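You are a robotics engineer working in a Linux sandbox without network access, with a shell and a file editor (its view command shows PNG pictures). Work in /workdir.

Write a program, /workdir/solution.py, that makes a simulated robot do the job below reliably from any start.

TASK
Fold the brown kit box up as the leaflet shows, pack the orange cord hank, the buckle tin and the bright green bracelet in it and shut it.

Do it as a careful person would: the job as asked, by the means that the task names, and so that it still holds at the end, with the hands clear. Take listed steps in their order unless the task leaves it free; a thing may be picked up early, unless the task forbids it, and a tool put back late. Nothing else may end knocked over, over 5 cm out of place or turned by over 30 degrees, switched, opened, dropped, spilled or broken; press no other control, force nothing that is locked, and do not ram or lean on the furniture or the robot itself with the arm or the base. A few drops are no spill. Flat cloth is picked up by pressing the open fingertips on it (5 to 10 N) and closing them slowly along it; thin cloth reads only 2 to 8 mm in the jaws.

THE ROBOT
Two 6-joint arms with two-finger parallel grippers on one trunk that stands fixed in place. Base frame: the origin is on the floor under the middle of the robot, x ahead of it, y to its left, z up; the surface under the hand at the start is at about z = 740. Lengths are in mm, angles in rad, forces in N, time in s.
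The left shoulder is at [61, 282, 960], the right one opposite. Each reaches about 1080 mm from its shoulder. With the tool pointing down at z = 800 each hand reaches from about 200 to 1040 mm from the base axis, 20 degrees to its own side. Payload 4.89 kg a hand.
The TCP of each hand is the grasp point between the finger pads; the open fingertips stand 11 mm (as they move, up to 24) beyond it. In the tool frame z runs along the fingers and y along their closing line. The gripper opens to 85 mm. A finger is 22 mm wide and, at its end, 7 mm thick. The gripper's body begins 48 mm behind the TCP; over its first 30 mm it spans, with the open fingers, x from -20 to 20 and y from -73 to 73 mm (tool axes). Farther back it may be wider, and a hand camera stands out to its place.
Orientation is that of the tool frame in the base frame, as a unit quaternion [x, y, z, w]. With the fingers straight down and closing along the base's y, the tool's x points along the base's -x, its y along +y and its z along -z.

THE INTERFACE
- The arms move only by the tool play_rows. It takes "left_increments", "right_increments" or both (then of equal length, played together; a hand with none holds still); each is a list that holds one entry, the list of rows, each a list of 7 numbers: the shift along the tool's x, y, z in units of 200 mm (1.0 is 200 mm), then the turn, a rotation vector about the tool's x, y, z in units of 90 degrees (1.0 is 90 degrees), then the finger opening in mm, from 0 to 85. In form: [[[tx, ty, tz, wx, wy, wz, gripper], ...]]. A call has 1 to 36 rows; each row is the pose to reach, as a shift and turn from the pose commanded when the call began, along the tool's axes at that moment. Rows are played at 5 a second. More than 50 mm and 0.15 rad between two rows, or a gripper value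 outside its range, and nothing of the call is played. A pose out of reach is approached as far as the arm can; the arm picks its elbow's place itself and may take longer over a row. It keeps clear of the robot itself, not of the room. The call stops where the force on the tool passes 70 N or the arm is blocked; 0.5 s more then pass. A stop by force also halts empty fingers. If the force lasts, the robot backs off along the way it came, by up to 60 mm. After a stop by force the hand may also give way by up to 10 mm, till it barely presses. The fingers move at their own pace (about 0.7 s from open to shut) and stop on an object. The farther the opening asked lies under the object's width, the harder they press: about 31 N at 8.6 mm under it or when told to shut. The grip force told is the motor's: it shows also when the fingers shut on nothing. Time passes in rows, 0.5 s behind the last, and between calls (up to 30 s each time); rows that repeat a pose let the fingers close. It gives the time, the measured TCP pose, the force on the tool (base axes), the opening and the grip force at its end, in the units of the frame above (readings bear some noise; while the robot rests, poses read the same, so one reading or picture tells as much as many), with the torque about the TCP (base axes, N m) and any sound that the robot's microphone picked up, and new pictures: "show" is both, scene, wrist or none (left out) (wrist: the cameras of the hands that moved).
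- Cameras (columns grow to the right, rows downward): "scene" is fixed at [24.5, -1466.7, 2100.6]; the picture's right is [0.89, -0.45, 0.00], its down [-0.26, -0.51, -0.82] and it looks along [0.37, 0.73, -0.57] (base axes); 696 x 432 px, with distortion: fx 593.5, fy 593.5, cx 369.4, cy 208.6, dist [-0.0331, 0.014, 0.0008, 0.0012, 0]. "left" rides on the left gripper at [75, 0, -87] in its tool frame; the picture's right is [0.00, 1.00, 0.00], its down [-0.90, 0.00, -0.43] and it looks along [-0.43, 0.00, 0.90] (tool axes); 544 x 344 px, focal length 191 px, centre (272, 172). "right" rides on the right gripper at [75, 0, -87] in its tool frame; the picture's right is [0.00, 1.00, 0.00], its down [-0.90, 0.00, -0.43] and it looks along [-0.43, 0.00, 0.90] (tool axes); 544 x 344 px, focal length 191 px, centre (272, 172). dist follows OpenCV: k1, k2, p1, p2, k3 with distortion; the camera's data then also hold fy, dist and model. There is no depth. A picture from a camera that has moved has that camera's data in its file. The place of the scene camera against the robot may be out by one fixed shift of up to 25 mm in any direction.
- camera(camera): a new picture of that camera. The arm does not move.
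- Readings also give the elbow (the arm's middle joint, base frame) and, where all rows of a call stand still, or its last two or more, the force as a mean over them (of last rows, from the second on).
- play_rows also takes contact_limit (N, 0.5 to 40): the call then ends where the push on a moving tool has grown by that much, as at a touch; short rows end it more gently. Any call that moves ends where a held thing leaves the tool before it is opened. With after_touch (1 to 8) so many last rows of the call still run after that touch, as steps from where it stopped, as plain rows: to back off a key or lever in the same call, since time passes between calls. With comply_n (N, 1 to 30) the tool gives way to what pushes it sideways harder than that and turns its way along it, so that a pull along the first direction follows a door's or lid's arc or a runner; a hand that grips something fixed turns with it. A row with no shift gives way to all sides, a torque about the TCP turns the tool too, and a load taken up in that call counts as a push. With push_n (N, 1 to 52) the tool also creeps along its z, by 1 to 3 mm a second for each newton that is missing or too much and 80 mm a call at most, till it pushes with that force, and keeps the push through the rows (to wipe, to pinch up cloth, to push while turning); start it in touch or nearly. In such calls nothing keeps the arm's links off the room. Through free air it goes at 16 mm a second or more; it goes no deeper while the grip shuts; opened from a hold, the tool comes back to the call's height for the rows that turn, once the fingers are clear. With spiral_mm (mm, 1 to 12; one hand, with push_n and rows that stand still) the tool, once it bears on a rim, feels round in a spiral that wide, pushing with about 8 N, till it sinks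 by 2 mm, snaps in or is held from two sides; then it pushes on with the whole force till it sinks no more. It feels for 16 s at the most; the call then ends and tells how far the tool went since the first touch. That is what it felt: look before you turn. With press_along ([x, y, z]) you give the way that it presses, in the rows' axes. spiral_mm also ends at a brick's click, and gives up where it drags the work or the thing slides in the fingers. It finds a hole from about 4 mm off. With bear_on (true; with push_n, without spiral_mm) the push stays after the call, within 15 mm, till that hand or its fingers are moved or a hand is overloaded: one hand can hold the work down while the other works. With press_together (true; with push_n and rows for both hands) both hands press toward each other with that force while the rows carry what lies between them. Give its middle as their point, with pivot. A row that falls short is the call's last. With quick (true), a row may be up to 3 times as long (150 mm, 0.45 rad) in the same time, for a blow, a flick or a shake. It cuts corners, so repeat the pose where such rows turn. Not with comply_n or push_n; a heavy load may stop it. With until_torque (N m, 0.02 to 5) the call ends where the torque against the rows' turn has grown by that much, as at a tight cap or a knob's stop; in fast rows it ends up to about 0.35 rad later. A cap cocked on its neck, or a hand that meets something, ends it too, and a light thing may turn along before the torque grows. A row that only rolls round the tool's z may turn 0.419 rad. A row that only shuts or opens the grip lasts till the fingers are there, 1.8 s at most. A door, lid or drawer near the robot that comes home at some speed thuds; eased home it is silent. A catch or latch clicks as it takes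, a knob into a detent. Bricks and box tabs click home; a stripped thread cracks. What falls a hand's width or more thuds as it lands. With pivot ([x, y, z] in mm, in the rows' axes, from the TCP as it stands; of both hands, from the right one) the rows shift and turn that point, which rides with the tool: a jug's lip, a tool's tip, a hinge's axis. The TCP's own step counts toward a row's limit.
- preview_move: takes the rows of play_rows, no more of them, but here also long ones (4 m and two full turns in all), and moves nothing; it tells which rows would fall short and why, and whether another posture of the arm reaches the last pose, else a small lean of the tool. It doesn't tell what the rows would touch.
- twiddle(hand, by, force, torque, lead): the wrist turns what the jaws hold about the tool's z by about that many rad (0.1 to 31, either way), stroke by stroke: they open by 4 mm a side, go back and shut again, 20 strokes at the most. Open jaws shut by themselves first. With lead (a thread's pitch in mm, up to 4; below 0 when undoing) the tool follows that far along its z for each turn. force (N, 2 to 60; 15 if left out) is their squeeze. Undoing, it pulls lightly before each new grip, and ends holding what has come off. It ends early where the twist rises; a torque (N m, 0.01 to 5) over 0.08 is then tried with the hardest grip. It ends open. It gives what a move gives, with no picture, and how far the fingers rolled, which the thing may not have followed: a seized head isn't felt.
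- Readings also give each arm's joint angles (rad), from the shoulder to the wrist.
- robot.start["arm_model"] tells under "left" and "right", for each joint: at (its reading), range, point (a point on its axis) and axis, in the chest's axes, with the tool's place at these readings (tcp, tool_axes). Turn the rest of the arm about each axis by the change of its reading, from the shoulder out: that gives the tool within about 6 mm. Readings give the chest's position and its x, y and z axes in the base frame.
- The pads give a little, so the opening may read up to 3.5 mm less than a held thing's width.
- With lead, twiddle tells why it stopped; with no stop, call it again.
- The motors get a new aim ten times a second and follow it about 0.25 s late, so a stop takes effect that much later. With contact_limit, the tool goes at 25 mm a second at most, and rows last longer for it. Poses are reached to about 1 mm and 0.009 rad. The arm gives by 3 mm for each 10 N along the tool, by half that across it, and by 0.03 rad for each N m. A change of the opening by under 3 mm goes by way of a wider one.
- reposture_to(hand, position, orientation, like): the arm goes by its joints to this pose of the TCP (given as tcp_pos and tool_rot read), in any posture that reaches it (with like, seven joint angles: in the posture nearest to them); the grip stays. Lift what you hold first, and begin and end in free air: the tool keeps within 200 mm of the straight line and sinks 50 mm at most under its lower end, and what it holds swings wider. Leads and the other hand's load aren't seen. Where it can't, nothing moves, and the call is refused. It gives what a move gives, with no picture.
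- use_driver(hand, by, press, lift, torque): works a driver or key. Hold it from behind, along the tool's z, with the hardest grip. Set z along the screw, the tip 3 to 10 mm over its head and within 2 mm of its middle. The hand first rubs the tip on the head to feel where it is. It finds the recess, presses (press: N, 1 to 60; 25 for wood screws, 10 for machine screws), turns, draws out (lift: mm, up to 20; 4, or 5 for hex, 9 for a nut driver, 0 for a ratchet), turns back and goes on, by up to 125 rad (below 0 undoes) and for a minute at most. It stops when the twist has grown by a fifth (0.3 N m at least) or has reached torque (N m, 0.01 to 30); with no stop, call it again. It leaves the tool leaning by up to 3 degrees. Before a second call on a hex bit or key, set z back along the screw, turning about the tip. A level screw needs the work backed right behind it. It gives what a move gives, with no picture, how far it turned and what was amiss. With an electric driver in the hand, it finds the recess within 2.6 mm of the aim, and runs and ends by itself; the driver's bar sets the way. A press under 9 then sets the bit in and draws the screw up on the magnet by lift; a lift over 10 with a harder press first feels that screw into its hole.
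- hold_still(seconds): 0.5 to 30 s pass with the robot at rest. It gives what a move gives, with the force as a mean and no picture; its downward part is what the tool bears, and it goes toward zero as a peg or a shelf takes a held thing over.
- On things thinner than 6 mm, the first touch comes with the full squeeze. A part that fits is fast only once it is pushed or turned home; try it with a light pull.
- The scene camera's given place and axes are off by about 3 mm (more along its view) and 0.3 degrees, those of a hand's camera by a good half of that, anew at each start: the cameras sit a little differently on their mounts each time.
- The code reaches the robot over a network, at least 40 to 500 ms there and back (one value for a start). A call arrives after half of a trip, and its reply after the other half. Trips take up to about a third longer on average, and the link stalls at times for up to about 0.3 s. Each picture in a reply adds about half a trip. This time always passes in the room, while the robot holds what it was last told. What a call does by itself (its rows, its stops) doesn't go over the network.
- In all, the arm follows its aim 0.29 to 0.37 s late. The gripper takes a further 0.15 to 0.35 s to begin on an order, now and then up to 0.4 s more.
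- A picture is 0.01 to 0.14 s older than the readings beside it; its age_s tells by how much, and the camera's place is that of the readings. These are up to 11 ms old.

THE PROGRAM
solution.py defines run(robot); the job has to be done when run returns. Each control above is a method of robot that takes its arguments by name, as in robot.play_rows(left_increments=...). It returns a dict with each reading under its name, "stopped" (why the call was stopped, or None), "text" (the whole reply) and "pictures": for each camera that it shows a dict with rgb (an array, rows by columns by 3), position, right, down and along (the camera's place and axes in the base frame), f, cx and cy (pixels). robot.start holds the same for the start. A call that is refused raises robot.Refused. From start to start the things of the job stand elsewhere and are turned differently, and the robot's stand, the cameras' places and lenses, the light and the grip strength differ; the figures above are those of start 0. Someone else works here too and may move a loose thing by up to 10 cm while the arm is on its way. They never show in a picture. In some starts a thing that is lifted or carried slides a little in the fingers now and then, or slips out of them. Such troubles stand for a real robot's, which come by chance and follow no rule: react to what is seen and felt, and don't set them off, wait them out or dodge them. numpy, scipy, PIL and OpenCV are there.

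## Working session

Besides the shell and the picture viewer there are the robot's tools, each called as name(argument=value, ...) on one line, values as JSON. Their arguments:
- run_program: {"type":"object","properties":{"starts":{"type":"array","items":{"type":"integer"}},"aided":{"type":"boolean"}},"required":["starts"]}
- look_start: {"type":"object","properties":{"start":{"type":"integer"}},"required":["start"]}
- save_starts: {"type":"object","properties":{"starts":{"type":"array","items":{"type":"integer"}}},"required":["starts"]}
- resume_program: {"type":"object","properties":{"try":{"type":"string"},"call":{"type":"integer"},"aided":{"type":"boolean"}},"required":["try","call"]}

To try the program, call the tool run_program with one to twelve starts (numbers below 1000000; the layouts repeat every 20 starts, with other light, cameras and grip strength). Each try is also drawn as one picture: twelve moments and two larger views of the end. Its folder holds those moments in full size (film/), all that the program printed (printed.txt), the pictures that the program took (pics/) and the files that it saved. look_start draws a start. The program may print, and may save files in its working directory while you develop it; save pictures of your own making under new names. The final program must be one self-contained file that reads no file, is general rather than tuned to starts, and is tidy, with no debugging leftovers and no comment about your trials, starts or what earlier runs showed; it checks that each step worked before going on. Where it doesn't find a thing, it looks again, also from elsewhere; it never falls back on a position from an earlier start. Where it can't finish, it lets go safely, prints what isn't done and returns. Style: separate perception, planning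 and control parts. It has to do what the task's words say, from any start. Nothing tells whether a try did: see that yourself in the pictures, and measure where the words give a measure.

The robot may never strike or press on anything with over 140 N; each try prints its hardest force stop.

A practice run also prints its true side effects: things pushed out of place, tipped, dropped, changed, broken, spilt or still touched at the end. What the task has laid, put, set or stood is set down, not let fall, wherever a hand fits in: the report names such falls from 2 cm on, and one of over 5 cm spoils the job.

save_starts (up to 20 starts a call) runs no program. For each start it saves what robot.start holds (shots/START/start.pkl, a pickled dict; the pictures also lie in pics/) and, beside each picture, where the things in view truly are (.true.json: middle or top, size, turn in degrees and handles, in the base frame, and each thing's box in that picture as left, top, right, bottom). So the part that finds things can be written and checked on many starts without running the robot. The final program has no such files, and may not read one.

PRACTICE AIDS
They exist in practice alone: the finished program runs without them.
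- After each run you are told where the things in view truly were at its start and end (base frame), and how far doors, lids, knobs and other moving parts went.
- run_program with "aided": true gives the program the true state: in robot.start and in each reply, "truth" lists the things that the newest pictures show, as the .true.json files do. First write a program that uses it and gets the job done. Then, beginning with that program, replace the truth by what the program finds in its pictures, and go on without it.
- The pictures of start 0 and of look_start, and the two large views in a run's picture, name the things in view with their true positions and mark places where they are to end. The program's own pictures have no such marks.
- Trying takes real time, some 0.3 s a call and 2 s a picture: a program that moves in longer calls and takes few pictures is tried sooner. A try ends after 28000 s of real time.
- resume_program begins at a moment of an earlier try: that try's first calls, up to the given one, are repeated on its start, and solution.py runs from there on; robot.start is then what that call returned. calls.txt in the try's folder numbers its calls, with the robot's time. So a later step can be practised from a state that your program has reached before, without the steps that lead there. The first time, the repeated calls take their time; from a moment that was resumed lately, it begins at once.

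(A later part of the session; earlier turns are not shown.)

```bash
cd /workdir && cat src/s4_job.py
```

```text
# ======================================================================================
# The job, step by step
# ======================================================================================

class Job:
    def __init__(self, robot):
        self.robot, self.arms, self.eyes = robot, Arms(robot), Eyes(robot)
        self.table_z = 740.0        # roughly, until the fingers have felt it
        self.table = self.reach = self.box = None
        self.things = {}
        self.holding = None         # the hand that holds the box down
        self.carried = None         # the grasp, while a thing is in it

    def steps(self):
        return [('finding the box and the things', self.survey),
                ('making room', self.make_room),
                ('laying the blank to hand', self.lay_out),
                ('folding the sides', self.fold_sides),
                ('folding the ears', self.fold_ears),
                ('locking the front wall', self.fold_front),
                ("folding the lid's wings and flap", self.fold_lid),
                ('raising the back wall', self.raise_back),
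                *((f'packing the {name}', lambda name=name: self.pack(name)) for name in PLACES),
                ('checking the contents', self.check_contents),
                ('shutting the lid', self.shut),
                ("pushing the box in from the table's edge", self.push_in)]

    # ---- shared moves -----------------------------------------------------------------

    def free_hands(self):
        return [hand for hand in HANDS if hand != self.holding]

    def travel(self, goals, clearance=110):
        if self.holding in goals:
            self.holding = None
        self.arms.travel(goals, self.table_z + clearance)

    def stand_back(self, hands=HANDS):
        self.travel({hand: overview(hand, self.table_z) for hand in hands}, 150)

    def draw_back(self, hands):
        """Lets go of any card and backs the hands off along their fingers."""
        for hand in hands:
            if self.arms.width(hand) > 2:
                self.arms.grip(hand, min(85, self.arms.width(hand) + 12))
            aim = self.arms.aim[hand]
            self.arms.move(hand, aim.moved(-70 * aim.R[:, 2]), step=12)

    def persist(self, act, worked, complaint, tries=3):
        """Acts until a look shows that it worked."""
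        for attempt in range(tries):
            try:
                act(attempt)
            except Stopped:
                self.draw_back(self.free_hands())
            if worked():
                return
        raise Setback(complaint)

    # ---- looking ----------------------------------------------------------------------

    def survey(self):
        self.stand_back()
        views = self.eyes.views()
        self.table = Table(views, self.table_z)
        self.reach = Reach(self.robot.start, self.table)
        self.find_box(views)
        for name in KINDS:
            seen = [(np.linalg.norm(thing.centre - view.position), thing) for view in views
                    if (thing := find_thing(view, name, self.table_z))]
            if seen:
                self.things[name] = min(seen, key=lambda pair: pair[0])[1]
            else:
                self.search(name)

    def lookouts(self, hand):
        """Places from which this hand sees its half of the table."""
        yield overview(hand, self.table_z)
        for x, y in ((700, 40), (740, 330), (930, 330), (930, 100)):
            target = np.array([x, y * SIDE[hand], self.table_z])
            yield self.reach.first(hand, [viewpoint(target, 380, lean=lean) for lean in (0, 15, 30)])

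    def find_box(self, views, loose=()):
        """Searches these pictures for the box, and if need be takes others from elsewhere."""
        elsewhere = ((hand, pose) for hand in self.free_hands() for pose in self.lookouts(hand))
        while True:
            rough = search_box(views, self.table, self.box)
            box, found = locate_box(views, rough, loose) if rough else (None, 0)
            if found > 0.55:
                self.box = box
                return
            hand, pose = next(elsewhere, (None, None))
            if not hand:
                raise Setback('the box is not to be seen as it should be')
            self.travel({hand: pose}, 250)
            views = [self.eyes.view(hand)]
            self.stand_back([hand])

    def observe(self, *loose, hands=None):
        """Measures the box's place and the `loose` folds anew; returns how far it has moved."""
        was, views = self.box, self.eyes.views(hands or self.free_hands())
        box, found = locate_box(views, was, loose)
        if found > 0.55:
            self.box = box
        else:
            self.find_box(views, loose)
        return max(np.linalg.norm(self.box.point(0, v) - was.point(0, v)) for v in (-100, 200))

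    def watch(self, hand, v, clearance=110, u=0):
        self.travel({hand: viewpoint(self.box.point(u, v), 330)}, clearance)

    def note(self, thing):
        floor = CARD if within_walls(self.box, thing.centre) else 0
        self.things[thing.name] = thing._replace(centre=np.array([*thing.centre[:2], self.table_z + floor]))

    def search(self, name):
        """Looks for a thing from one place after another."""
        for hand in sorted(HANDS, key=lambda hand: -SIDE[hand] * (self.things[name].centre[1] if name in self.things else 0)):
            for pose in self.lookouts(hand):
                self.travel({hand: pose}, 250)
                thing = find_thing(self.eyes.view(hand), name, self.table_z)
                if thing:
                    break
            self.stand_back([hand])
            if thing:
                return self.note(thing)
        raise Setback(f'the {name} is not to be found')

    # ---- picking up and setting down --------------------------------------------------

    def others(self, name):
        return [thing for thing in self.things.values() if thing.name != name]

    def pick(self, name):
        """Takes the thing in a hand, after a last look from just above it."""
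        for _ in range(8):
            thing = self.things[name]
            grasp = plan_grasp(thing, self.reach, obstacles(self.table, self.box, self.others(name)))
            hand, hover = grasp.hand, hovering(grasp.pose)
            if self.arms.aim[OTHER[hand]].p[2] < self.table_z + 400:
                self.stand_back([OTHER[hand]])
            self.travel({hand: hover}, 150)
            seen = find_thing(self.eyes.view(hand), name, thing.centre[2], near=thing.centre)
            if not seen:
                self.search(name)
                continue
            self.note(seen)
            turn = wrap(seen.heading - thing.heading, 180) if name == 'hank' else 0
            if np.linalg.norm(seen.centre - thing.centre) > 14 or abs(turn) > 14:
                continue
            grasp = grasp._replace(heading=grasp.heading + turn)
            pose = gripping_pose(name, self.things[name].centre, *grasp[2:], grasp.pose.grip)
            if self.close_on(name, hand, pose):
                self.carried = grasp._replace(pose=self.arms.aim[hand])
                return self.carried
            self.arms.move(hand, hover.gripping(pose.grip), step=20)
        raise Setback(f'the {name} could not be gripped')

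    def close_on(self, name, hand, pose):
        """Comes down round the thing and grips it; a touch near the end only makes the grip a
        little higher. Returns whether the thing is in the fingers."""
        kind = KINDS[name]
        self.arms.move(hand, pose.moved(-55 * pose.R[:, 2]), rest=2)
        if self.arms.move(hand, pose, step=5, touch=10):
            if self.arms.aim[hand].p[2] > pose.p[2] + 4:
                return False
            self.arms.move(hand, self.arms.aim[hand].moved(UP * 2.5))
        self.arms.grip(hand, 0)
        if 0.6 * kind.width < self.arms.width(hand) < min(kind.length, 1.4 * kind.width) + 3:
            return True
        self.arms.grip(hand, pose.grip)
        return False

    def carry(self, name, points, turn=0.0):
        """Carries the thing's underside through these points, turning it after the first."""
        grasp, start = self.carried, self.things[name].centre
        turns = [rotation(UP, turn if i else 0) for i in range(len(points))]
        self.arms.move(grasp.hand, *(Pose(point + R @ (grasp.pose.p - start), R @ grasp.pose.R)
                                     for point, R in zip(points, turns)), step=20, carrying=True)

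    def set_down(self, depth):
        """Lowers the carried thing until it is borne, about `depth` below, and lets it go."""
        hand = self.carried.hand
        above = self.arms.aim[hand]
        if not self.arms.move(hand, above.moved(-UP * (depth - 8)), step=5, touch=6, carrying=True):
            self.arms.move(hand, above.moved(-UP * (depth + 6)), step=1.5, touch=3, carrying=True)
        self.arms.grip(hand, min(85, self.arms.width(hand) + 9))
        self.carried = None
        aim = self.arms.aim[hand]
        self.arms.move(hand, aim.moved(-70 * aim.R[:, 2]), step=15)

    def put(self, name, place, route, turn=0.0):
        """Carries the thing along `route`, sets it down at `place` and looks where it then lies,
        also if it slipped out on the way."""
        hand = self.carried.hand
        try:
            self.carry(name, route, turn)
            self.set_down(route[-1][2] - place[2])
        except Stopped:
            place = self.arms.measured(hand).tip
            self.let_go()
        self.arms.grip(hand, 85)
        seen = find_thing(self.eyes.view(hand), name, self.table_z, near=place)
        if seen:
            self.note(seen)
        else:
            self.search(name)

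    def let_go(self):
        """Ends a carry where it is: what is still in the fingers is set down."""
        hand = self.carried.hand
        self.arms.wait(1.0)
        if self.arms.width(hand) > 8:
            self.set_down(max(10, self.arms.measured(hand).tip[2] - self.table_z))
        else:
            self.carried = None
            self.arms.move(hand, self.arms.aim[hand].moved(UP * 50), step=15)

    def park(self, name, home):
        """Sets the carried thing down where it is out of the way and easy to take."""
        thing = self.things[name]
        spot = parking_spot(thing, self.carried, self.reach, self.table, self.box, home, self.others(name))
        self.put(name, spot, parking_route(self.box, thing.centre, spot))

    def make_room(self):
        home = work_place(self.table, self.box)
        for _ in range(8):
            name = next((name for name, thing in self.things.items()
                         if in_the_way(thing.centre, KINDS[name].length / 2, self.box, home)), None)
            if not name:
                return
            self.pick(name)
            self.park(name, home)
        raise Setback('the things could not be moved out of the way')

    # ---- holding and sliding the box --------------------------------------------------

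    def lay_out(self):
        """Slides the blank to the work place, then matches the cameras to each other on it."""
        for within in (7, 7, 7, 8, 10, 13, 16, 20):
            self.stand_back()
            self.observe()
            home = work_place(self.table, self.box)
            if max(np.linalg.norm(self.box.origin - home.origin), 3 * abs(wrap(self.box.heading - home.heading))) < within:
                return self.calibrate()
            if any(in_the_way(thing.centre, KINDS[name].length / 2, self.box, home) for name, thing in self.things.items()):
                self.make_room()
                self.stand_back()
            self.slide(home)
        raise Setback('the blank would not slide to the work place')

    def slide(self, home):
        """Both hands press on the blank and draw it along."""
        places = {self.box.front_hand: -100, self.box.back_hand: 230}
        sways = {hand: next((sway for sway in (0, 12, 24) if self.reach.allows(
            hand, holder(self.box, hand, v, lean=15, sway=sway).moved(UP * 60))), 36) for hand, v in places.items()}

        def fingers(box):
            return {hand: holder(box, hand, v, lean=15, sway=sways[hand]) for hand, v in places.items()}

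        self.travel({hand: pose.moved(UP * 60) for hand, pose in fingers(self.box).items()})
        if self.observe(hands=[self.box.front_hand]) > 15:
            return
        self.arms.play({hand: [pose.moved(UP * 15)] for hand, pose in fingers(self.box).items()})
        self.arms.press(fingers(self.box), 20)
        self.feel_table()
        steps = [fingers(box) for box in slide_route(self.box, work_place(self.table, self.box))]
        self.arms.play({hand: [pressing(step[hand], 20) for step in steps] for hand in HANDS}, rest=2)
        self.arms.play({hand: [steps[-1][hand].moved(UP * 15)] for hand in HANDS}, step=15)
        self.box = home

    def feel_table(self):
        """Takes the table's height from the fingers that press on the flat card."""
        heights = [pose.tip[2] - HALF_X * abs(pose.R[2, 0]) - HALF_Y * abs(pose.R[2, 1]) - CARD + 0.4
                   for hand in HANDS if self.arms.force(hand)[2] > 8 for pose in [self.arms.measured(hand)]]
        if heights:
            self.table_z = self.table.z = self.box.origin[2] = np.mean(heights)

    def calibrate(self):
        views = []
        for heading in (90, 180, 270):
            self.travel({hand: viewpoint(self.box.point(0, v), 280, heading)
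                         for hand, v in ((self.box.front_hand, -110), (self.box.back_hand, 230))})
            views += self.eyes.views()
        self.box = fit_edges(views, locate_box(views, self.box)[0], calibrate=True)[0]

    def hold(self, hand, v, force, watch_at, z=CARD, lean=35, clearance=110):
        """One hand holds the box down at `v`, once a look from above shows it still there;
        the other watches."""
        for _ in range(5):
            self.watch(OTHER[hand], watch_at, clearance)
            self.travel({hand: holder(self.box, hand, v, z, lean).moved(UP * 60)}, clearance)
            if self.observe() > 15:
                continue
            pose = holder(self.box, hand, v, z, lean)
            self.arms.move(hand, pose.moved(UP * 15))
            self.arms.press({hand: pose}, force)
            if self.arms.force(hand)[2] > force / 3:
                self.arms.bear([hand], force)
                self.holding = hand
                self.observe()
                return
            self.draw_back([hand])
        raise Setback('the box could not be held down')

    # ---- folding ----------------------------------------------------------------------

    def catch_edge(self, hand, crease, push, below):
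        """Pushes the fingers against a flat panel's cut edge till they hold it by friction, and
        raises it a little. Returns how far they push in, and the panel's angle."""
        edge, angle = crease.point(crease.length, 0) - UP * below, np.degrees(np.arcsin(10 / crease.length))
< truncated lines 312-317 >
...           lacking = push - self.arms.force(hand) @ crease.out
                if lacking < 2:
                    break
                bite += min(0.4 * lacking, 3)
                self.arms.move(hand, crease.finger(edge - bite * crease.out), step=3, rest=3)
            self.arms.move(hand, *crease.lifting(bite, below, (angle / 2, angle)), step=2, rest=3)
            if self.arms.force(hand) @ crease.out > 3:
                return bite, angle
        raise Stopped('the edge slipped off the fingers')

    def fold(self, hand, fold, further):
        """Lifts a panel off the table and presses it so far over that it springs back to its place."""
        start, over = self.box.folds[fold.name], fold.over + further
        crease = Crease(self.box, fold.name, fold.pressed)
        if start < 15:
            caught = Crease(self.box, fold.name, fold.caught)
            below = 3.0 if self.table.margin(caught.point(caught.length, 0)) < 1 else 1.5
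            bite, angle = self.catch_edge(hand, caught, 15, below)
            self.arms.move(hand, *caught.lifting(bite, below, np.linspace(angle, 58, 9)[1:]))
            self.arms.move(hand, *(caught.finger(caught.point(caught.length + 12, a, 0)) for a in (58, 25)), step=10)
            path = crease.pushing_over(28, over, fold.radius)
        else:
            path = crease.pushing_over(start, over, fold.radius)
            self.travel({hand: path[0].moved(4 * crease.out)})
        self.arms.move(hand, *path, step=8, rest=1)
        for _ in range(3):
            short = path[-1].p - self.arms.measured(hand).p
            if abs(short[2]) < 0.7:
                break
            self.arms.move(hand, self.arms.aim[hand].moved(1.2 * short), rest=1)
        self.arms.wait(6)
        self.arms.move(hand, *crease.letting_up(over, fold.radius), step=15)
        drooping = {name: -32 for name, panel in PANELS.items() if panel.parent == fold.name}
        self.box = self.box.folded({fold.name: fold.rest} | drooping)

    def fold_each(self, folds, watch_at):
        hand = self.box.back_hand
        for fold in folds:
            def stands():
                """Seen from over its crease or from beyond, no two angles of a panel look alike."""
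                self.watch(hand, watch_at, u=1.4 * max(0, PANELS[fold.name].hinge[0]))
                self.observe(fold.name)
                return self.box.folds[fold.name] >= fold.least

            self.persist(lambda attempt: self.fold(hand, fold, 4 * attempt), stands, f'the {fold.name} does not stay up')
            self.box = self.box.folded({fold.name: fold.rest})

    def fold_sides(self):
        self.hold(self.box.front_hand, -28, 40, watch_at=150)
        self.fold_each(SIDES, watch_at=150)

    def fold_ear(self, hand, su, sv, gap):
        """Swings an ear in and squeezes it toward its side wall, so that it springs back square."""
        sweep, (astride, squeeze) = ear_sweep(self.box, su, sv), ear_pinch(self.box, su, sv, gap)
        self.travel({hand: sweep[0]}, 75)
        if self.arms.move(hand, *sweep[1:], *astride, step=10, touch=10):
            raise Stopped('the ear did not give way')
        self.arms.move(hand, *squeeze, step=4, rest=15)
        self.arms.move(hand, squeeze[-1].moved(UP * 30), squeeze[-1].moved(UP * 100), step=12)

    def fold_ears(self):
        for sv, hand in ((BACK, self.box.back_hand), (FRONT, self.box.front_hand)):
            if sv == FRONT:
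                self.hold(self.box.back_hand, 40, 45, watch_at=-150)
            for su in (FAR, NEAR):
                name = ear_name(su, sv)

                def measure():
                    angle = fold_by_outline([self.eyes.view(self.holding)], self.box, name, np.arange(-10, 130, 5))
                    self.box = self.box.folded({name: angle})
                    return angle

                def square():
                    if 80 <= measure() <= 105:
                        return True
                    self.watch(hand, 150 * sv)
                    self.observe()
                    return measure() >= 80

                self.persist(lambda attempt: self.fold_ear(hand, su, sv, 14 - 1.5 * attempt), square,
                             f'the {name} does not stay in')
                self.box = self.box.folded({name: 92})

    def lift_front(self):
        """Takes the front panels off the table by their cut edge and bends their creases."""
        hand, box = self.box.front_hand, self.box
        crease = Crease(box, 'front wall', length=98.5)
        bite, angle = self.catch_edge(hand, crease, 14, 1.5)
        self.arms.move(hand, *crease.lifting(bite, 1.5, np.linspace(angle, 55, 9)[1:]),
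                       crease.finger(box.point(0, -110, 80)), crease.finger(box.point(0, -78, 78)), step=12, rest=12)
        self.arms.move(hand, crease.finger(box.point(0, -185, 80)), step=25)

    def roll_front(self):
        """Raises the front wall and rolls the inner wall over the ears till the two lie together."""
        hand = self.box.front_hand
        draw, roll, squeeze = rolling_paths(self.box)
        self.travel({hand: draw[0]}, 80)
        self.arms.move(hand, *draw[1:], step=10)
        self.arms.move(hand, *roll, step=4, turn=0.06, rest=2)
        if self.arms.width(hand) > roll[-1].grip + 5:
            raise Stopped('the inner wall is jammed between the fingers')
        for pose in squeeze:
            self.arms.move(hand, pose, step=1, rest=1)
            if self.arms.width(hand) < 11:
                return self.arms.grip(hand, 16, rest=2)
        raise Stopped('the inner wall does not come up to the front wall')

    def seat_tabs(self):
        """Works the tabs into their slots, then presses on the rolled wall, in its middle and if
        need be over each tab, till both have clicked home."""
        hand = self.box.front_hand
        close, rub = tab_settling(self.box)
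        self.arms.move(hand, *close, step=4, rest=3)
        self.arms.move(hand, *rub, step=1, rest=2)
        self.arms.grip(hand, 16, rest=2)
        self.arms.grip(hand, 30, rest=3)
        self.arms.move(hand, self.arms.aim[hand].moved(UP * 80))
        for u in (0, -47, 47):
            top = Pose.at_tip(self.box.point(u, -71, RIM + 0.5), self.box.tool(270))
            self.travel({hand: top.moved(UP * 15)}, 70 if u else 110)
            self.arms.press({hand: top}, 30)
            if self.arms.clicks >= 2:
                return

    def fold_front(self):
        hand = self.box.front_hand

        def lock(_):
            if self.box.folds['inner wall'] < 90:
                self.arms.clicks = 0
            if self.box.folds['front wall'] == 0:
                self.lift_front()
            self.roll_front()
            self.seat_tabs()

        def locked():
            self.watch(hand, -150)
            views = [self.eyes.view(hand)]
            self.box = max(front_states(self.box, FRONT_LOCKED, *FRONT_LOOSE), key=lambda box: agreement(views, box))
            return self.box.folds['inner wall'] == 90 and self.arms.clicks >= 2

        self.watch(hand, -150)
        self.observe()
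        self.persist(lock, locked, 'the front wall does not lock', tries=4)
        self.observe()

    def fold_lid(self):
        self.hold(self.box.front_hand, 155, 40, watch_at=310, lean=33, clearance=130)
        self.fold_each(LID_FOLDS, watch_at=310)

    def hold_rim(self):
        self.hold(self.box.front_hand, -75, 30, watch_at=240, z=RIM, clearance=230)

    def bend_back(self):
        """Lifts the lid by its flap till the back wall has stood upright, then bends the lid forward."""
        hand, box = self.box.back_hand, self.box
        start = box.folds['back wall']
        if start < 30:
            self.travel({hand: flap_pinch(box, start, 56, 40)})
            self.arms.move(hand, flap_pinch(box, start, 56), step=10)
            self.arms.move(hand, flap_pinch(box, start, 30), flap_pinch(box, start, 0), rest=3)
            if self.arms.width(hand) < 2:
                raise Stopped('the flap is not in the fingers')
            self.box = box.folded({'back wall': 45})
            self.arms.move(hand, *(flap_pinch(box, a, 0) for a in np.linspace(start, 90, 17)[1:]), step=12, rest=15)
            self.arms.move(hand, *(flap_pinch(box, a, 0) for a in np.linspace(90, 45, 7)[1:]), step=15)
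            if self.arms.width(hand) < 2:
                raise Stopped('the flap slipped out')
            self.arms.move(hand, *[flap_pinch(box, 45, 40)] * 3, flap_pinch(box, 45, 40, 60), step=15)
        approach, push, bend, leave = lid_bending_paths(box)
        self.arms.move(hand, *approach)
        self.arms.move(hand, *push, step=12)
        self.arms.move(hand, *bend, step=5, rest=15, touch=15)
        self.arms.move(hand, *leave, step=25)
        self.box = box.folded({'back wall': 46, 'lid': 21})

    def raise_back(self):
        def raised():
            self.stand_back([self.box.back_hand])
            self.observe('back wall', 'lid', hands=HANDS)
            return self.box.folds['back wall'] > 35 and self.box.folds['lid'] > 10

        self.hold_rim()
        self.persist(lambda _: self.bend_back(), raised, 'the back wall does not stay raised')
        self.stand_back()

    # ---- packing ----------------------------------------------------------------------

    def pack(self, name):
        for _ in range(6):
            grasp = self.pick(name)
            turn = wrap(heading_of(self.box.way(-1, 0)) - grasp.heading)
            if grasp.lean or grasp.sway or abs(turn) > 130:
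                self.park(name, self.box)
                continue
            self.observe(hands=[OTHER[grasp.hand]])
            place = self.box.point(*PLACES[name], CARD)
            self.put(name, place, carry_route(self.box, self.things[name].centre, place), turn)
            self.stand_back([grasp.hand])
            self.observe()
            if lies_packed(self.box, self.things[name]):
                return
        raise Setback(f'the {name} does not lie in the box as it should')

    def check_contents(self):
        hand = self.box.front_hand
        for _ in range(3):
            self.watch(hand, -15, 230)
            view = self.eyes.view(hand)
            self.stand_back([hand])
            seen = {name: find_thing(view, name, self.table_z + CARD, near=self.box.origin) for name in PLACES}
            missing = [name for name, thing in seen.items() if not (thing and lies_packed(self.box, thing))]
            if not missing:
                return
            for name in missing:
                self.search(name)
                if not lies_packed(self.box, self.things[name]):
                    self.pack(name)

    # ---- shutting ---------------------------------------------------------------------

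    def tuck(self):
        """The back hand bends the lid down while the front hand guides the flap in behind the wall."""
        self.hold_rim()
        box, move = self.box, self.arms.move
        front, back = box.front_hand, box.back_hand
        approach = lid_approach(box)
        self.travel({back: approach[0]}, 230)
        move(back, *approach[1:3], turn=0.1)
        move(back, *approach[3:], step=10, turn=0.08)
        move(back, lid_straddle(box, 25, (90, 32)), lid_straddle(box, 40, (78.5, 28)),
             lid_straddle(box, 51, (78.5, 29)), step=7, turn=0.06, rest=2)
        self.holding = None
        move(front, holder(box, front, -75, RIM + 4), *(pusher(box, v, z, 35) for v, z in ((-92, 70), (-98, 55), (-95, 34))), step=14)
        self.arms.trim(self.arms.aim, 0.8)
        move(front, pusher(box, -78, 32, 35), step=4, rest=1)
        move(back, lid_straddle(box, 58, (77.5, 38)), lid_straddle(box, 71.5), step=4, turn=0.05, rest=2)
        move(front, *flap_sweep(box), step=3, rest=2)
        move(back, lid_straddle(box, 75), lid_straddle(box, 79), step=2, turn=0.03, rest=2)
        move(front, pusher(box, -64, 56.5, 20), step=3)
        move(back, lid_straddle(box, 83), step=2, turn=0.03, rest=1)
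        move(front, pusher(box, -100, 62, 20), step=5, rest=3)
        self.box = likeliest([self.eyes.view(front)], lid_states(box, *FLAP_IN, *FLAP_OUT), ['lid'], (4, 2, 1, 0.5))

    def press_lid(self):
        """The lid goes down with next to no force, unless its flap or a wing stands on the rim."""
        box, front = self.box, self.box.front_hand
        self.travel({front: pusher(box, -28, 92, 20)}, 110)
        self.arms.move(front, pusher(box, -28, 55, 20), step=2, rest=25, touch=12)

    def shut(self):
        def flap_is_in():
            return lid_end(self.box)[1] < RIM + 32 and self.box.folds['flap'] > 80

        def close(_):
            if not flap_is_in():
                self.tuck()
            if flap_is_in():
                self.press_lid()
            for hand, away in ((self.box.back_hand, 60), (self.box.front_hand, -60)):
                self.arms.move(hand, self.arms.aim[hand].moved(self.box.way(0, away, 80)), step=8)

        self.persist(close, self.is_shut, 'the lid does not stay shut', tries=5)

    def is_shut(self):
        self.stand_back([self.box.back_hand])
        self.travel({self.box.front_hand: viewpoint(self.box.point(0, -40, 25), 220, lean=35)}, 230)
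        self.arms.wait(5)
        views = self.eyes.views()
        self.box, found = fit_edges(views, likeliest(views, lid_states(self.box, LID_SHUT, *FLAP_IN, *FLAP_OUT, *LID_SPRUNG)))
        flush = found > 0.55 and lid_end(self.box)[1] < RIM
        if not flush:
            self.observe()
        self.stand_back()
        return flush

    def push_in(self):
        def shove(_):
            box, distance = self.box, max(0.0, 30 - edge_margin(self.table, self.box))
            path = shoving_path(box, distance)
            self.travel({box.back_hand: path[0]})
            self.arms.move(box.back_hand, *path[1:], step=5, touch=10)
            self.box = Box(box.point(distance, 0), box.heading, box.folds)

        def stands_safe():
            return self.is_shut() and edge_margin(self.table, self.box) > 10

        if edge_margin(self.table, self.box) <= 10:
            self.persist(shove, stands_safe, 'the box does not stand shut and clear of the edge')

    def give_up(self):
        """Sets down what is carried and takes the hands clear."""
        if self.carried:
            self.let_go()
        self.draw_back([hand for hand in HANDS if self.arms.aim[hand].p[2] < self.table_z + 200])
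        self.stand_back()


def run(robot):
    job = Job(robot)
    steps = job.steps()
    for number, (what, step) in enumerate(steps):
        try:
            step()
        except (Setback, robot.Refused) as reason:
            print(f'Stopped while {what}: {reason}. Not done:', ', '.join(name for name, _ in steps[number:]))
            try:
                job.give_up()
            except (Setback, robot.Refused) as reason:
                print(f'The hands could not be taken clear: {reason}')
            return
    print('The box is folded, packed and shut.')
```

```bash
cd /workdir && cat src/s1_perception.py && sed -n 305,322p src/s4_job.py && cat src/z_debug.py && cat mk.sh dbg.sh brief.sh
```

```text
# ======================================================================================
# Perception: the table, the box and the things, from the hand cameras
# ======================================================================================

MAP_STEP = 2.0
MAP_X, MAP_Y = np.arange(400, 1250, MAP_STEP), np.arange(-750, 750, MAP_STEP)


def log_colours(picture):
    return np.log(cv2.GaussianBlur(picture['rgb'].astype(np.float32), (0, 0), 0.5) + 12)


def table_tint(picture):
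    """The table's colour in this camera: what is clearly bluer than the black gripper."""
    logs = log_colours(picture)
    warmth = logs[..., 0] - logs[..., 2]
    return np.median(logs[warmth <= max(np.median(warmth[-12:]) - 0.2, warmth.min())], axis=0)


def sample(image, pixels, outside=np.nan):
    """Values of `image` at an array of pixel places."""
    pixels = pixels.astype(np.float32)
    return cv2.remap(image.astype(np.float32), pixels[..., 0], pixels[..., 1], cv2.INTER_LINEAR,
                     borderMode=cv2.BORDER_CONSTANT, borderValue=outside)


def disc(radius):
    return cv2.getStructuringElement(cv2.MORPH_ELLIPSE, (2 * radius + 1,) * 2)


class View:
    """A hand camera's picture, its colours told against the table's."""

    def __init__(self, picture, hand, tint, mount):
        self.hand, self.mount = hand, mount
        self.position, self.f = np.array(picture['position'], float), picture['f']
        self.axes = np.array([picture['right'], picture['down'], picture['along']], float)
        self.centre = np.array([picture['cx'], picture['cy']]) - 0.5
        logs = log_colours(picture) - tint
        self.warmth = logs[..., 0] - logs[..., 2]
        self.green = logs[..., 1] - (logs[..., 0] + logs[..., 2]) / 2
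        self.light = logs.mean(2)
        self.contrast = np.exp(logs[..., 0]) - np.exp(logs[..., 2] + 0.36)
        self.table = (self.warmth < 0.17) & (np.abs(self.green) < 0.12)
        self.card = (self.warmth > 0.63) & (self.warmth < 1.25) & (np.abs(self.green - 0.04) < 0.09)
        dark = (self.light < -0.55) & (np.abs(self.warmth - 0.35) < 0.17) & (self.green < 0.09)
        self.hidden = cv2.dilate(cv2.morphologyEx(dark.astype(np.uint8), cv2.MORPH_OPEN, disc(2)), disc(3)) > 0
        self.evidence = np.where(self.card, 1.0, np.where(self.hidden, 0.0, -1.0)).astype(np.float32)

    def project(self, points):
        """Pixel places of points; `mount` is the camera's small shift and turn on its bracket."""
        local = (points - self.position) @ self.axes.T - self.mount[:3]
        local = local + np.cross(local, np.radians(self.mount[3:]))
        return self.centre + self.f * local[..., :2] / np.maximum(local[..., 2:], 10.0)

    def from_above(self, image, xs, ys, z, outside=0.0):
        """`image` laid out on the level plane at height `z`; rows go with x, columns with y."""
        x, y = np.meshgrid(xs, ys, indexing='ij')
        return sample(image, self.project(np.dstack([x, y, np.full_like(x, z)])), outside)

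    def silhouette(self, faces):
        mask = np.zeros(self.card.shape, np.uint8)
        corners = np.round(self.project(np.vstack(faces)) * 8).astype(np.int32)
        for polygon in np.split(corners, np.cumsum([len(face) for face in faces])[:-1]):
            cv2.fillPoly(mask, [polygon], 1, shift=3)
        return mask


def outline_samples(panel, spacing=4.0):
    """Points along a panel's outline (flat), the way it runs there, and which are off its crease."""
    points, ways = [], []
    corners = np.array([(u, v, 0.0) for u, v in panel.outline])
    for a, b in zip(corners, np.roll(corners, -1, axis=0)):
        length = np.linalg.norm(b - a)
        for part in np.arange(2.5, length - 2.0, spacing) / length:
            points.append(a + part * (b - a))
            ways.append((b - a) / length)
    return np.array(points), np.array(ways), (np.array(points) - [*panel.hinge, 0]) @ towards(panel.out) > 1


SAMPLES = {name: outline_samples(panel) for name, panel in PANELS.items()}


def edge_points(box):
    """The outline samples of all panels in the base frame, as [face, sample], and their ways."""
    points, ways = [], []
    for name, (R, shift) in box.frames().items():
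        flat, way, _ = SAMPLES[name]
        points.append([flat @ R.T + shift + z * R[:, 2] for z in (-CARD / 2, CARD / 2)])
        ways.append(way @ R.T)
    return np.concatenate(points, axis=1), np.vstack(ways)


def across(view, points, ways):
    """Pixel places of points on an edge, and the unit normals to the edge in the picture."""
    pixels = view.project(points)
    run = view.project(points + ways) - pixels
    return pixels, run[..., ::-1] * [1, -1] / np.maximum(np.linalg.norm(run, axis=-1, keepdims=True), 1e-6)


def agreement(views, box):
    """Card pixels within the box's silhouette, less those that show something else."""
    faces = box.faces()
    return sum(float(view.evidence[view.silhouette(faces) > 0].sum()) for view in views)


def varied(box, loose, change):
    """The box with its x, y, heading and `loose` folds changed by these amounts."""
    folds = {name: box.folds[name] + angle for name, angle in zip(loose, change[3:])}
    return Box(box.origin + [*change[:2], 0], box.heading + change[2], box.folds | folds)


def climb(views, box, loose=(), steps=(32, 16, 8, 4, 2)):
    """Moves and folds the model, step by step, for as long as it covers the card better."""
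    best = agreement(views, box)
    ways = np.diag([1.0, 1.0, 0.4] + [2.0] * len(loose))
    for step in steps:
        better = True
        while better:
            better = False
            for change in (*(step * ways), *(-step * ways)):
                trial = varied(box, loose, change)
                score = agreement(views, trial)
                if score > best + 2:
                    box, best, better = trial, score, True
    return best, box


def likeliest(views, boxes, loose=(), steps=(24, 10, 4, 2)):
    """Of these guesses, the one that covers the card best once it is moved and folded into place."""
    return max((climb(views, box, loose, steps) for box in boxes), key=lambda pair: pair[0])[1]


Matches = namedtuple('Matches', 'face index normal seen expected')


def match_edges(view, box, span):
    """Pairs points of the model's silhouette with the edge of the card within `span` pixels."""
    points, ways = edge_points(box)
    pixels, normals = across(view, points, ways)
    mask = view.silhouette(box.faces())
    normal = np.vstack([normals[0], -normals[0]])
    index = np.tile(np.arange(len(ways)), 2)
    face = (np.sum((pixels[1] - pixels[0])[index] * normal, axis=1) > 0).astype(int)
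    pixel = pixels[face, index]

    def profile(image, offsets):
        return sample(image, pixel[:, None] + np.multiply.outer(offsets, normal).swapaxes(0, 1))

    cover = profile(mask, np.array([-4, -2, 2, 3.5, 5.5]))
    offsets = np.arange(-span - 3, span + 3.1, 0.5)
    keep = (cover[:, :2] > 0.9).all(1) & (cover[:, 2:] < 0.1).all(1) & (profile(view.hidden, offsets) == 0).all(1)
    if not keep.any():
        return Matches(face[keep], index[keep], normal[keep], pixel[keep], 0)
    face, index, normal, pixel = face[keep], index[keep], normal[keep], pixel[keep]
    windows = np.lib.stride_tricks.sliding_window_view
    warmth, contrast = (windows(profile(image, offsets), 13, axis=1) for image in (view.warmth, view.contrast))
    inside, outside = warmth[..., :5].mean(2), warmth[..., -5:].mean(2)
    fits = (inside > 0.62) & (outside < 0.6) & (inside - outside > 0.13)
    sharp = np.minimum(warmth[..., 3:6].mean(2), 0.8) - warmth[..., 7:10].mean(2)
    best = np.argmax(np.where(fits, sharp, -1), axis=1)
    rows = np.arange(len(best))
    step = contrast[rows, best]
    high, low = step[:, :4].mean(1, keepdims=True), step[:, -4:].mean(1, keepdims=True)
    share = np.clip((step[:, 3:10] - low) / np.maximum(high - low, 0.02), 0, 1)
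    offset = offsets[best + 6] + 0.5 * share.sum(1) - 1.75
    found = fits[rows, best]
    return Matches(face[found], index[found], normal[found], (pixel + offset[:, None] * normal)[found], len(best))


def fit_edges(views, box, loose=(), calibrate=False):
    """Fits the box's place and `loose` folds to the card's edges, and with `calibrate` also the
    cameras' mounts. Returns the box and the share of its visible outline that was found."""
    mounts = list({view.hand: view.mount for view in views}.values()) if calibrate else []
    spread = np.array([5.0, 5.0, 2.0] + [6.0] * len(loose) + [1.5, 1.5, 1.5, 0.15, 0.15, 0.15] * len(mounts))
    change = np.concatenate([np.zeros(3 + len(loose)), *mounts])

    def misses(change):
        for mount, values in zip(mounts, change[3 + len(loose):].reshape(-1, 6)):
            mount[:] = values
        points = edge_points(varied(box, loose, change))[0]
        return np.concatenate([np.sum((view.project(points[m.face, m.index]) - m.seen) * m.normal, axis=1)
                               for view, m in zip(views, matches)])

    for span in (6, 3, 2):
        matches = [match_edges(view, varied(box, loose, change), span) for view in views]
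        for _ in range(4):
            slopes = np.column_stack([misses(change + 0.01 * way) for way in np.eye(len(change))])
            miss = misses(change)
            slopes = (slopes - miss[:, None]) / 0.01
            weighted = slopes.T / (1 + (3 * miss / span) ** 2)
            change = change - np.linalg.solve(weighted @ slopes + np.diag(spread ** -2),
                                              weighted @ miss + change / spread ** 2)
    found = np.sum(np.abs(misses(change)) < 1.2) / max(60, sum(m.expected for m in matches))
    return varied(box, loose, change), found


def search_box(views, table, former=None):
    """The box's rough place: the model is tried in all headings on the largest patch of card
    over the table. A box that was seen before keeps its folds, and roughly its heading."""
    card = sum(view.from_above(view.card, MAP_X, MAP_Y, table.z) for view in views) > 0.5
    count, _, stats, centres = cv2.connectedComponentsWithStats((card & table.top).astype(np.uint8))
    if count < 2:
        return None
    column, row = centres[1 + np.argmax(stats[1:, cv2.CC_STAT_AREA])]
    middle = np.array([MAP_X[int(row)], MAP_Y[int(column)], table.z])
    headings, folds = (former.heading + np.arange(-30, 31, 15), former.folds) if former else (range(5, 360, 15), {})
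    trials = [Box(middle - 50 * towards(heading), heading, folds) for heading in headings]
    return likeliest(views, sorted(trials, key=lambda box: -agreement(views, box))[:6])


def locate_box(views, box, loose=()):
    """The box's place and `loose` folds, from a guess; also the share of its outline found.
    A raised back wall and lid sag with time, so they are always fitted anew."""
    free = [*loose, *(name for name in ('back wall', 'lid') if box.folds['back wall'] > 10 and name not in loose)]
    fitted, found = fit_edges(views, box, free)
    if found < 0.75:
        fitted = climb(views, box)[1]
    for name in loose:
        expected = box.folds[name]
        angle = max(np.arange(0.0, 100.0, 6.0), key=lambda angle: (
            agreement(views, fitted.folded({name: angle})) - 1.5 * abs(angle - expected)))
        if abs(angle - fitted.folds[name]) > 9:
            fitted = fitted.folded({name: angle})
    if free and found < 0.75:
        fitted = climb(views, fitted, free, steps=(4, 2))[1]
    return fit_edges(views, fitted, free)


def fold_by_outline(views, box, name, angles):
    """Of `angles`, the fold at which the panel's cut edges lie on the clearest edges in the
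    pictures. This also tells panels that stand in front of other card."""
    flat, way, cut = SAMPLES[name]
    scores = []
    for angle in angles:
        R, shift = box.folded({name: angle}).frames()[name]
        steps = []
        for view in views:
            pixels, normals = across(view, flat[cut] @ R.T + shift, way[cut] @ R.T)
            line = pixels[:, None] + np.multiply.outer(np.arange(-3, 3.1), normals).swapaxes(0, 1)
            step = np.ptp(sample(view.light, line), axis=1) + np.ptp(sample(view.warmth, line), axis=1)
            steps += list(np.minimum(step, 0.5)[(sample(view.hidden, line) == 0).all(1)])
        scores.append(sum(steps) / (len(steps) + 8))
    return angles[int(np.argmax(scores))]


class Table:
    """The table top: its height, its extent, and the foot of whatever large stands on it."""

    def __init__(self, views, z):
        def seen(images):
            return np.max([view.from_above(image, MAP_X, MAP_Y, z) for view, image in zip(views, images)], 0) > 0.5

        self.z = z
        bare = cv2.morphologyEx(seen(view.table for view in views).astype(np.uint8), cv2.MORPH_OPEN, disc(3))
        count, labels, stats, _ = cv2.connectedComponentsWithStats(bare)
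        cells = cv2.findNonZero(np.isin(labels, 1 + np.nonzero(stats[1:, cv2.CC_STAT_AREA] > 2500)[0]).astype(np.uint8))
        if cells is None:
            raise Setback('the table is not to be seen')
        self.top = cv2.fillConvexPoly(np.zeros_like(bare), cv2.convexHull(cells), 1) > 0
        self.inset = MAP_STEP * cv2.distanceTransform(np.pad(self.top, 1).astype(np.uint8), cv2.DIST_L2, 3)[1:-1, 1:-1]
        rows, columns = np.nonzero(self.top)
        self.near_edge = MAP_X[rows.min()]
        self.left_end = MAP_Y[columns[MAP_X[rows] < 900].max()]
        pale = seen((view.warmth > 0.2) & (view.warmth < 0.6) & (view.light > -0.1) for view in views)
        pale = cv2.morphologyEx((pale & (self.inset > 10) & (bare == 0)).astype(np.uint8), cv2.MORPH_CLOSE, disc(3))
        rows, columns = np.nonzero(cv2.morphologyEx(pale, cv2.MORPH_OPEN, np.ones((5, 35), np.uint8))[::4, ::4])
        self.clutter = np.column_stack([MAP_X[4 * rows], MAP_Y[4 * columns], np.full(len(rows), z)])

    def margin(self, p):
        """How far a point lies within the table's edge."""
        return self.inset[np.abs(MAP_X - p[0]).argmin(), np.abs(MAP_Y - p[1]).argmin()]


def thing_mask(view, name):
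    """The pixels that have this thing's colour."""
    if name == 'tin':
        return (view.warmth > 0.25) & (view.warmth < 0.63) & (view.green < 0.36) & ~view.hidden
    if name == 'hank':
        return (view.warmth > 1.15) & (view.green < 0.02)
    return (view.green > 0.29) & (view.warmth < 0.6)


def find_thing(view, name, z, near=None, within=160.0):
    """The thing as this picture shows it, whole and lying at height `z`, or None."""
    kind, step = KINDS[name], 2.0 if near is None else 1.0
    xs, ys = (MAP_X, MAP_Y) if near is None else (np.arange(c - within, c + within, step) for c in near[:2])
    level = z + kind.height * (0.8 if name == 'tin' else 0.55)
    mask = (view.from_above(thing_mask(view, name), xs, ys, level) > 0.5).astype(np.uint8)
    ground = view.from_above(view.table | view.card, xs, ys, level)
    hidden = view.from_above(view.hidden, xs, ys, level, outside=1.0)
    mask = cv2.morphologyEx(mask, cv2.MORPH_CLOSE, disc(int(3 / step)))
    if name == 'tin':
        mask = cv2.morphologyEx(mask, cv2.MORPH_OPEN, disc(int(8 / step)))
    found = []
    for contour in cv2.findContours(mask, cv2.RETR_EXTERNAL, cv2.CHAIN_APPROX_NONE)[0]:
        if len(contour) * step < 100:
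            continue
        body = cv2.fillConvexPoly(np.zeros_like(mask), cv2.convexHull(contour), 1)
        rows, columns = np.nonzero(body)
        points = np.column_stack([xs[rows], ys[columns]])
        ways = np.linalg.eigh(np.cov(points.T))[1][:, ::-1]
        length, width = np.ptp(points @ ways, axis=0)
        ring = (cv2.dilate(body, disc(int(11 / step))) > cv2.dilate(body, disc(int(5 / step))))
        odd = abs(length - kind.length) + abs(width - kind.width)
        if odd < 28 and length > 0.85 * kind.length and ground[ring].mean() > 0.6 and hidden[ring].mean() < 0.15:
            found.append((odd, Thing(name, np.array([*points.mean(0), z]), heading_of(ways[:, 0]))))
    return min(found, key=lambda pair: pair[0])[1] if found else None


class Eyes:
    """Takes pictures, and keeps what is known of each hand camera."""

    def __init__(self, robot):
        self.robot = robot
        self.tints = {}
        self.mounts = {hand: np.zeros(6) for hand in HANDS}

    def view(self, hand):
        picture = self.robot.camera(camera=hand)['pictures'][hand]
        if hand not in self.tints:
            self.tints[hand] = table_tint(picture)
        return View(picture, hand, self.tints[hand], self.mounts[hand])

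    def views(self, hands=HANDS):
        return [self.view(hand) for hand in hands]



    # ---- folding ----------------------------------------------------------------------

    def catch_edge(self, hand, crease, push, below):
        """Pushes the fingers against a flat panel's cut edge till they hold it by friction, and
        raises it a little. Returns how far they push in, and the panel's angle."""
        edge, angle = crease.point(crease.length, 0) - UP * below, np.degrees(np.arcsin(10 / crease.length))
        for attempt in range(3):
            self.travel({hand: crease.finger(edge + 9 * crease.out + UP * 12)}, 15 if attempt else 110)
            bite = 0.36 * push
            self.arms.move(hand, *(crease.finger(edge + gap * crease.out) for gap in (7, 3, -bite)), step=3, rest=3)
            for _ in range(3):
                lacking = push - self.arms.force(hand) @ crease.out
                if lacking < 2:
                    break
                bite += min(0.4 * lacking, 3)
                self.arms.move(hand, crease.finger(edge - bite * crease.out), step=3, rest=3)
            self.arms.move(hand, *crease.lifting(bite, below, (angle / 2, angle)), step=2, rest=3)


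# ---- DEV ONLY ----
import time as _time, traceback as _tb, pickle as _pk
np.set_printoptions(precision=1, suppress=True, linewidth=200)
class D:
    T = {}; now = {}; n = 0; log = []; clock = 0; pics = 0
_NAMES = {'hank': 'orange cord hank', 'tin': 'buckle tin', 'bracelet': 'bright green bracelet'}
_out = open('dbg.txt', 'w')
def _p(*a): print(f'#{D.n} {D.clock:.0f}s', *a, file=_out, flush=True)
def _sh(k): return ''.join(w[0] for w in k.split()) if len(k.split()) > 1 else k
def _ang(): return ' '.join(f"{_sh(k)}={t['now']:.0f}" for k, t in sorted(D.now.items()) if 'now' in t and abs(t['now']) > 2)
class _Robot:
    def __init__(self, robot): self._r = robot; self.start = robot.start; self.Refused = robot.Refused
    def __getattr__(self, k):
        def call(**a):
            o = getattr(self._r, k)(**a); D.n += 1; D.clock = o.get('clock', D.clock)
            if o.get('truth'):
                D.now = {t['name'].replace('brown kit box ', '').replace('brown kit box', 'box'): t for t in o['truth']}; D.T.update(D.now)
            if k == 'camera': D.log.append(dict(n=D.n, cam=a['camera'], truth=D.now if o.get('truth') else None))
            head = ' '.join(l for l in o['text'].split('clock:')[0].strip().split('\n') if 'joints allow' not in l) if k == 'play_rows' else ''
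            tail = [l for l in o['text'].split('\n') if 'heard' in l]
            st = o.get('stopped') or ''
            if head or tail or (st and 'as was asked' not in st): _p('>>', head[:150], *tail, st.split(';')[0][11:120])
            return o
        return call
def _wrap(cls, name, after):
    f = getattr(cls, name)
    def g(self, *a, **k):
        try: r = f(self, *a, **k)
        except Setback as e:
            if not hasattr(e, 'told'): e.told = 1; _p('!!', name, e)
            raise
        after(self, r, *a, **k); return r
    setattr(cls, name, g)
_lb = locate_box
def locate_box(views, box, loose=()):
    b, q = _lb(views, box, loose); s = ''
    D.log.append(dict(n=D.n, fit=[v.hand for v in views], guess=(box.origin, box.heading, box.folds), got=(b.origin, b.heading, b.folds), loose=loose, mounts={v.hand: v.mount.copy() for v in views}))
    if 'box' in D.now:
        t = D.now['box']; s = f"err{(b.axes.T @ (b.origin - t['centre']))[:2]} {wrap(b.heading - 90 - t['yaw']):.1f} t{t['tilt']}"
    _p('box', ''.join(v.hand[0] for v in views), b.origin[:2], f'{b.heading:.1f} q{q:.2f}', s, *[f'{_sh(k)}:{b.folds[k]:.0f}' for k in loose], '|' + _ang() if loose else '')
    return b, q
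_fo = fold_by_outline
def fold_by_outline(views, box, name, angles):
    a = _fo(views, box, name, angles); _p('ear', _sh(name), a, '|', _ang()); return a
_ft = find_thing
def find_thing(view, name, z, near=None, **k):
    t = _ft(view, name, z, near, **k); tr = D.now.get(_NAMES[name])
    if near is not None or t is None:
        _p('thing', name, view.hand[0], None if t is None else t.centre[:2], '' if not tr else f"true {tr['centre']} tilt{tr['tilt']}" if t is None else f"err{t.centre[:2] - tr['centre'][:2]} z{tr['centre'][2]:.0f} tilt{tr['tilt']}" + (f" {wrap(t.heading - tr['yaw'], 180):.0f}" if name == 'hank' else ''))
    return t
_wrap(Job, 'survey', lambda j, r: _p('table', j.table.near_edge, j.table.left_end, len(j.table.clutter), {n: t.centre[:2] for n, t in j.things.items()}))
_wrap(Job, 'pick', lambda j, r, name: _p('picked', name, r.hand, np.round(r[2:]), 'w', j.arms.width(r.hand)))
_wrap(Job, 'feel_table', lambda j, r: _p('felt %.2f' % j.table_z))
_wrap(Job, 'calibrate', lambda j, r: _p('calib', j.box.origin, '%.2f' % j.box.heading, *[np.round(m * [1, 1, 1, 10, 10, 10], 1) for m in j.eyes.mounts.values()]))
for _n in ('fold', 'fold_ear', 'lift_front', 'roll_front', 'bend_back', 'tuck', 'press_lid', 'put', 'set_down', 'carry'): _wrap(Job, _n, lambda j, r, *a, **k: None)
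D.trace = None
def _traced(name, cam):
    f = getattr(Job, name)
    def g(self, *a, **k):
        D.trace = (self, cam); _p('--', name)
        try: return f(self, *a, **k)
        finally: D.trace = None
    setattr(Job, name, g)
_play = Arms.play
def _tplay(self, paths, **k):
    r = _play(self, paths, **k)
    if D.trace:
        j, cam = D.trace; b = j.box; last = self.last; s = ''
        for h in HANDS:
            m = self.measured(h)
            if h in paths or np.linalg.norm(self.force(h)) > 1.5: s += f" {'F' if h == b.front_hand else 'B'}{'*' if h in paths else ''}{b.local(m.p + tip_reach(self.width(h)) * m.R[:, 2])[1:]} f{(b.axes.T @ self.force(h))[1:]} w{self.width(h):.1f}"
        if cam and min(self.aim[h].tip[2] for h in paths) < 940:
            self.robot.camera(camera=getattr(b, cam)); t = D.now.get('box')
            s += ' | ' + ' '.join(f"{_sh(k)}={t['now']:.0f}" for k, t in sorted(D.now.items()) if k in D.show) + (f" box{b.local(t['centre'])[:2]} t{t['tilt']}" if t else '')
        _p(s)
    return r
Arms.play = _tplay
D.show = ('front wall', 'wall top', 'inner wall', 'back wall', 'lid', 'lid flap')
_run = run
def run(robot):
    try: _run(_Robot(robot))
    except Exception: print(_tb.format_exc()[-1500:])
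    _pk.dump(D.log, open('log.pkl', 'wb')); _p('end', _ang(), 'cpu %.0f' % _time.process_time())
#!/bin/bash
cd /workdir/src; if [ "$1" = final ]; then cat s?_*.py > ../solution.py; else cat s?_*.py z_debug.py "$@" > ../solution.py; fi; python3 -m py_compile ../solution.py; wc -l ../solution.py; date
#!/bin/bash
# dbg.sh run [from] [to]
sed 's/  */ /g; s/\[ /[/g; s/ \]/]/g; s/\.\]/]/g; s/\. / /g; s/array//g; s/: the held thing left the tool/ LEFT/; s/ t0 *$//' /workdir/runs/$1/dbg.txt | awk -v a=${2:-0} -v b=${3:-9999} '{n=substr($1,2)+0} n>=a && n<=b {$2=""; print}' | cut -c1-180
#!/bin/bash
# brief.sh run : only the unusual lines
python3 - "$@" <<'P'
import re,sys,subprocess
for run in sys.argv[1:]:
    out=[]; n=0
    for l in subprocess.run(['/workdir/dbg.sh',run],capture_output=True,text=True).stdout.split('\n'):
        l=re.sub(r'\s+',' ',l).strip(); w=l.split(' ')
        if len(w)<2: continue
        if w[1]=='box':
            m=re.search(r'err\[(\S+) (\S+)\] (\S+)',l); q=float(re.search(r' q(\S+)',l).group(1))
            if q<0.6 or (m and int(w[0][1:])>75 and (max(abs(float(m.group(1))),abs(float(m.group(2))))>3.2 or abs(float(m.group(3)))>1.2)): out.append(l.split('|')[0])
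        elif w[1]=='thing':
            m=re.search(r'err\[(\S+) (\S+)\]',l)
            if ('None' in l and int(w[0][1:])>4) or (m and max(abs(float(m.group(1))),abs(float(m.group(2))))>4.5) or re.search('tilt[1-9]',l): out.append(l)
        elif w[1]=='ear':
            if not 85<=int(w[3])<=100: out.append(l.split('|')[0])
        elif w[1]=='picked': out.append(w[0]+' '+w[2][0]+w[3][0]+''.join(x+' ' for x in w[4:7] if '[180 0 0]' not in l).strip())
        elif w[1] in('!!','--') or (w[1]=='>>' and 'LEFT' not in l): out.append(l)
    print(run,'; '.join(out))
P
```

```bash
cd /workdir && ls -d */ | head -30; ls tries 2>/dev/null | tail -20; ./dbg.sh 066_start8 232 262
```

```text
__pycache__/
dev/
pics/
runs/
shots/
src/
start0/
tmp/
#234  box lr [679.4 1.3] 90.9 q0.87 err[-0.6 1.3] -0.1 t0 bw:46 lid:22 |bw=46 fw=89 iw=89 lbe=92 lfe=90 ls=90 lid=22 rbe=95 rfe=90 rs=91 wt=90
#238  thing hank l [885 440.5] err[0 -0.5] z750 tilt0 0
#241  picked hank left [254 0 0 0] w 29.3
#242  box r [678 1.2] 90.6 q0.98 err[-1 2.2] -0.4
#251  thing hank l None true [707.0, 50.0, 781.0] tilt40
#253  thing hank l None true [707.0, 50.0, 781.0] tilt40
#256  thing hank l None true [707.0, 50.0, 781.0] tilt40
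```

```bash
cd /workdir && ls runs/066_start8 runs/066_start8/film; sed -n 238,256p runs/066_start8/calls.txt | cut -c1-260; cat runs/066_start8/printed.txt | head -20; ls runs/066_start8/pics | sed -n 1,200p | tr '\n' ' '
```

```text
runs/066_start8:
calls.txt
dbg.txt
film
film.png
log.pkl
pics
printed.txt
solution.py

runs/066_start8/film:
00_0s.png
01_29s.png
02_71s.png
03_96s.png
04_125s.png
05_181s.png
06_234s.png
07_339s.png
08_422s.png
09_528s.png
10_737s.png
11_790s.png
238 573.4 s camera
239 574.9 s play_rows
240 577.8 s play_rows
241 580.2 s play_rows
242 580.3 s camera
243 588.6 s play_rows
244 591.8 s play_rows
245 592.9 s play_rows
246 594.3 s hold_still
247 595.5 s play_rows
248 597.4 s play_rows
249 599.2 s play_rows
250 602.0 s play_rows
251 602.2 s camera
252 605.5 s play_rows
253 605.6 s camera
254 608.6 s play_rows
255 609.7 s play_rows
256 609.8 s camera
Stopped while packing the tin: the tin is not to be found. Not done: packing the tin, packing the bracelet, checking the contents, shutting the lid, pushing the box in from the table's edge
000_left.json 000_left.png 000_right.json 000_right.png 000_scene.json 000_scene.png 003_left.json 003_left.png 004_right.json 004_right.png 007_right.json 007_right.png 022_right.json 022_right.png 026_left.json 026_left.png 027_right.json 027_right.png 031_right.json 031_right.png 040_left.json 040_left.png 041_right.json 041_right.png 044_right.json 044_right.png 053_left.json 053_left.png 054_right.json 054_right.png 058_left.json 058_left.png 059_right.json 059_right.png 061_left.json 061_left.png 062_right.json 062_right.png 066_left.json 066_left.png 067_right.json 067_right.png 072_left.json 072_left.png 073_right.json 073_right.png 079_left.json 079_left.png 096_left.json 096_left.png 114_left.json 114_left.png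 124_right.json 124_right.png 130_right.json 130_right.png 134_left.json 134_left.png 135_right.json 135_right.png 141_right.json 141_right.png 150_left.json 150_left.png 159_left.json 159_left.png 161_right.json 161_right.png 193_right.json 193_right.png 194_right.json 194_right.png 199_left.json 199_left.png 200_right.json 200_right.png 205_left.json 205_left.png 220_left.json 220_left.png 234_left.json 234_left.png 249_left.json 249_left.png 253_left.json 253_left.png 254_right.json 254_right.png 258_left.json 258_left.png 276_left.json 276_left.png 277_right.json 277_right.png 281_left.json 281_left.png 285_right.json 285_right.png 295_left.json 295_left.png 297_left.json 297_left.png 300_left.json 300_left.png 303_left.json 303_left.png 307_left.json 307_left.png 308_right.json 308_right.png 312_left.json 312_left.png 314_left.json 314_left.png 326_left.json 326_left.png 330_left.json 330_left.png 334_right.json 334_right.png 341_left.json 341_left.png 343_left.json 343_left.png 344_right.json 344_right.png 347_left.json 347_left.png 351_right.json 351_right.png 361_left.json 361_left.png 364_left.json 364_left.png 365_right.json 365_right.png 368_right.json 368_right.png 372_left.json 372_left.png 382_right.json 382_right.png 385_right.json 385_right.png 387_right.json 387_right.png 389_right.json 389_right.png 392_right.json 392_right.png 395_right.json 395_right.png 399_left.json 399_left.png 402_left.json 402_left.png 405_left.json 405_left.png 407_left.json 407_left.png 410_left.json 410_left.png 
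```

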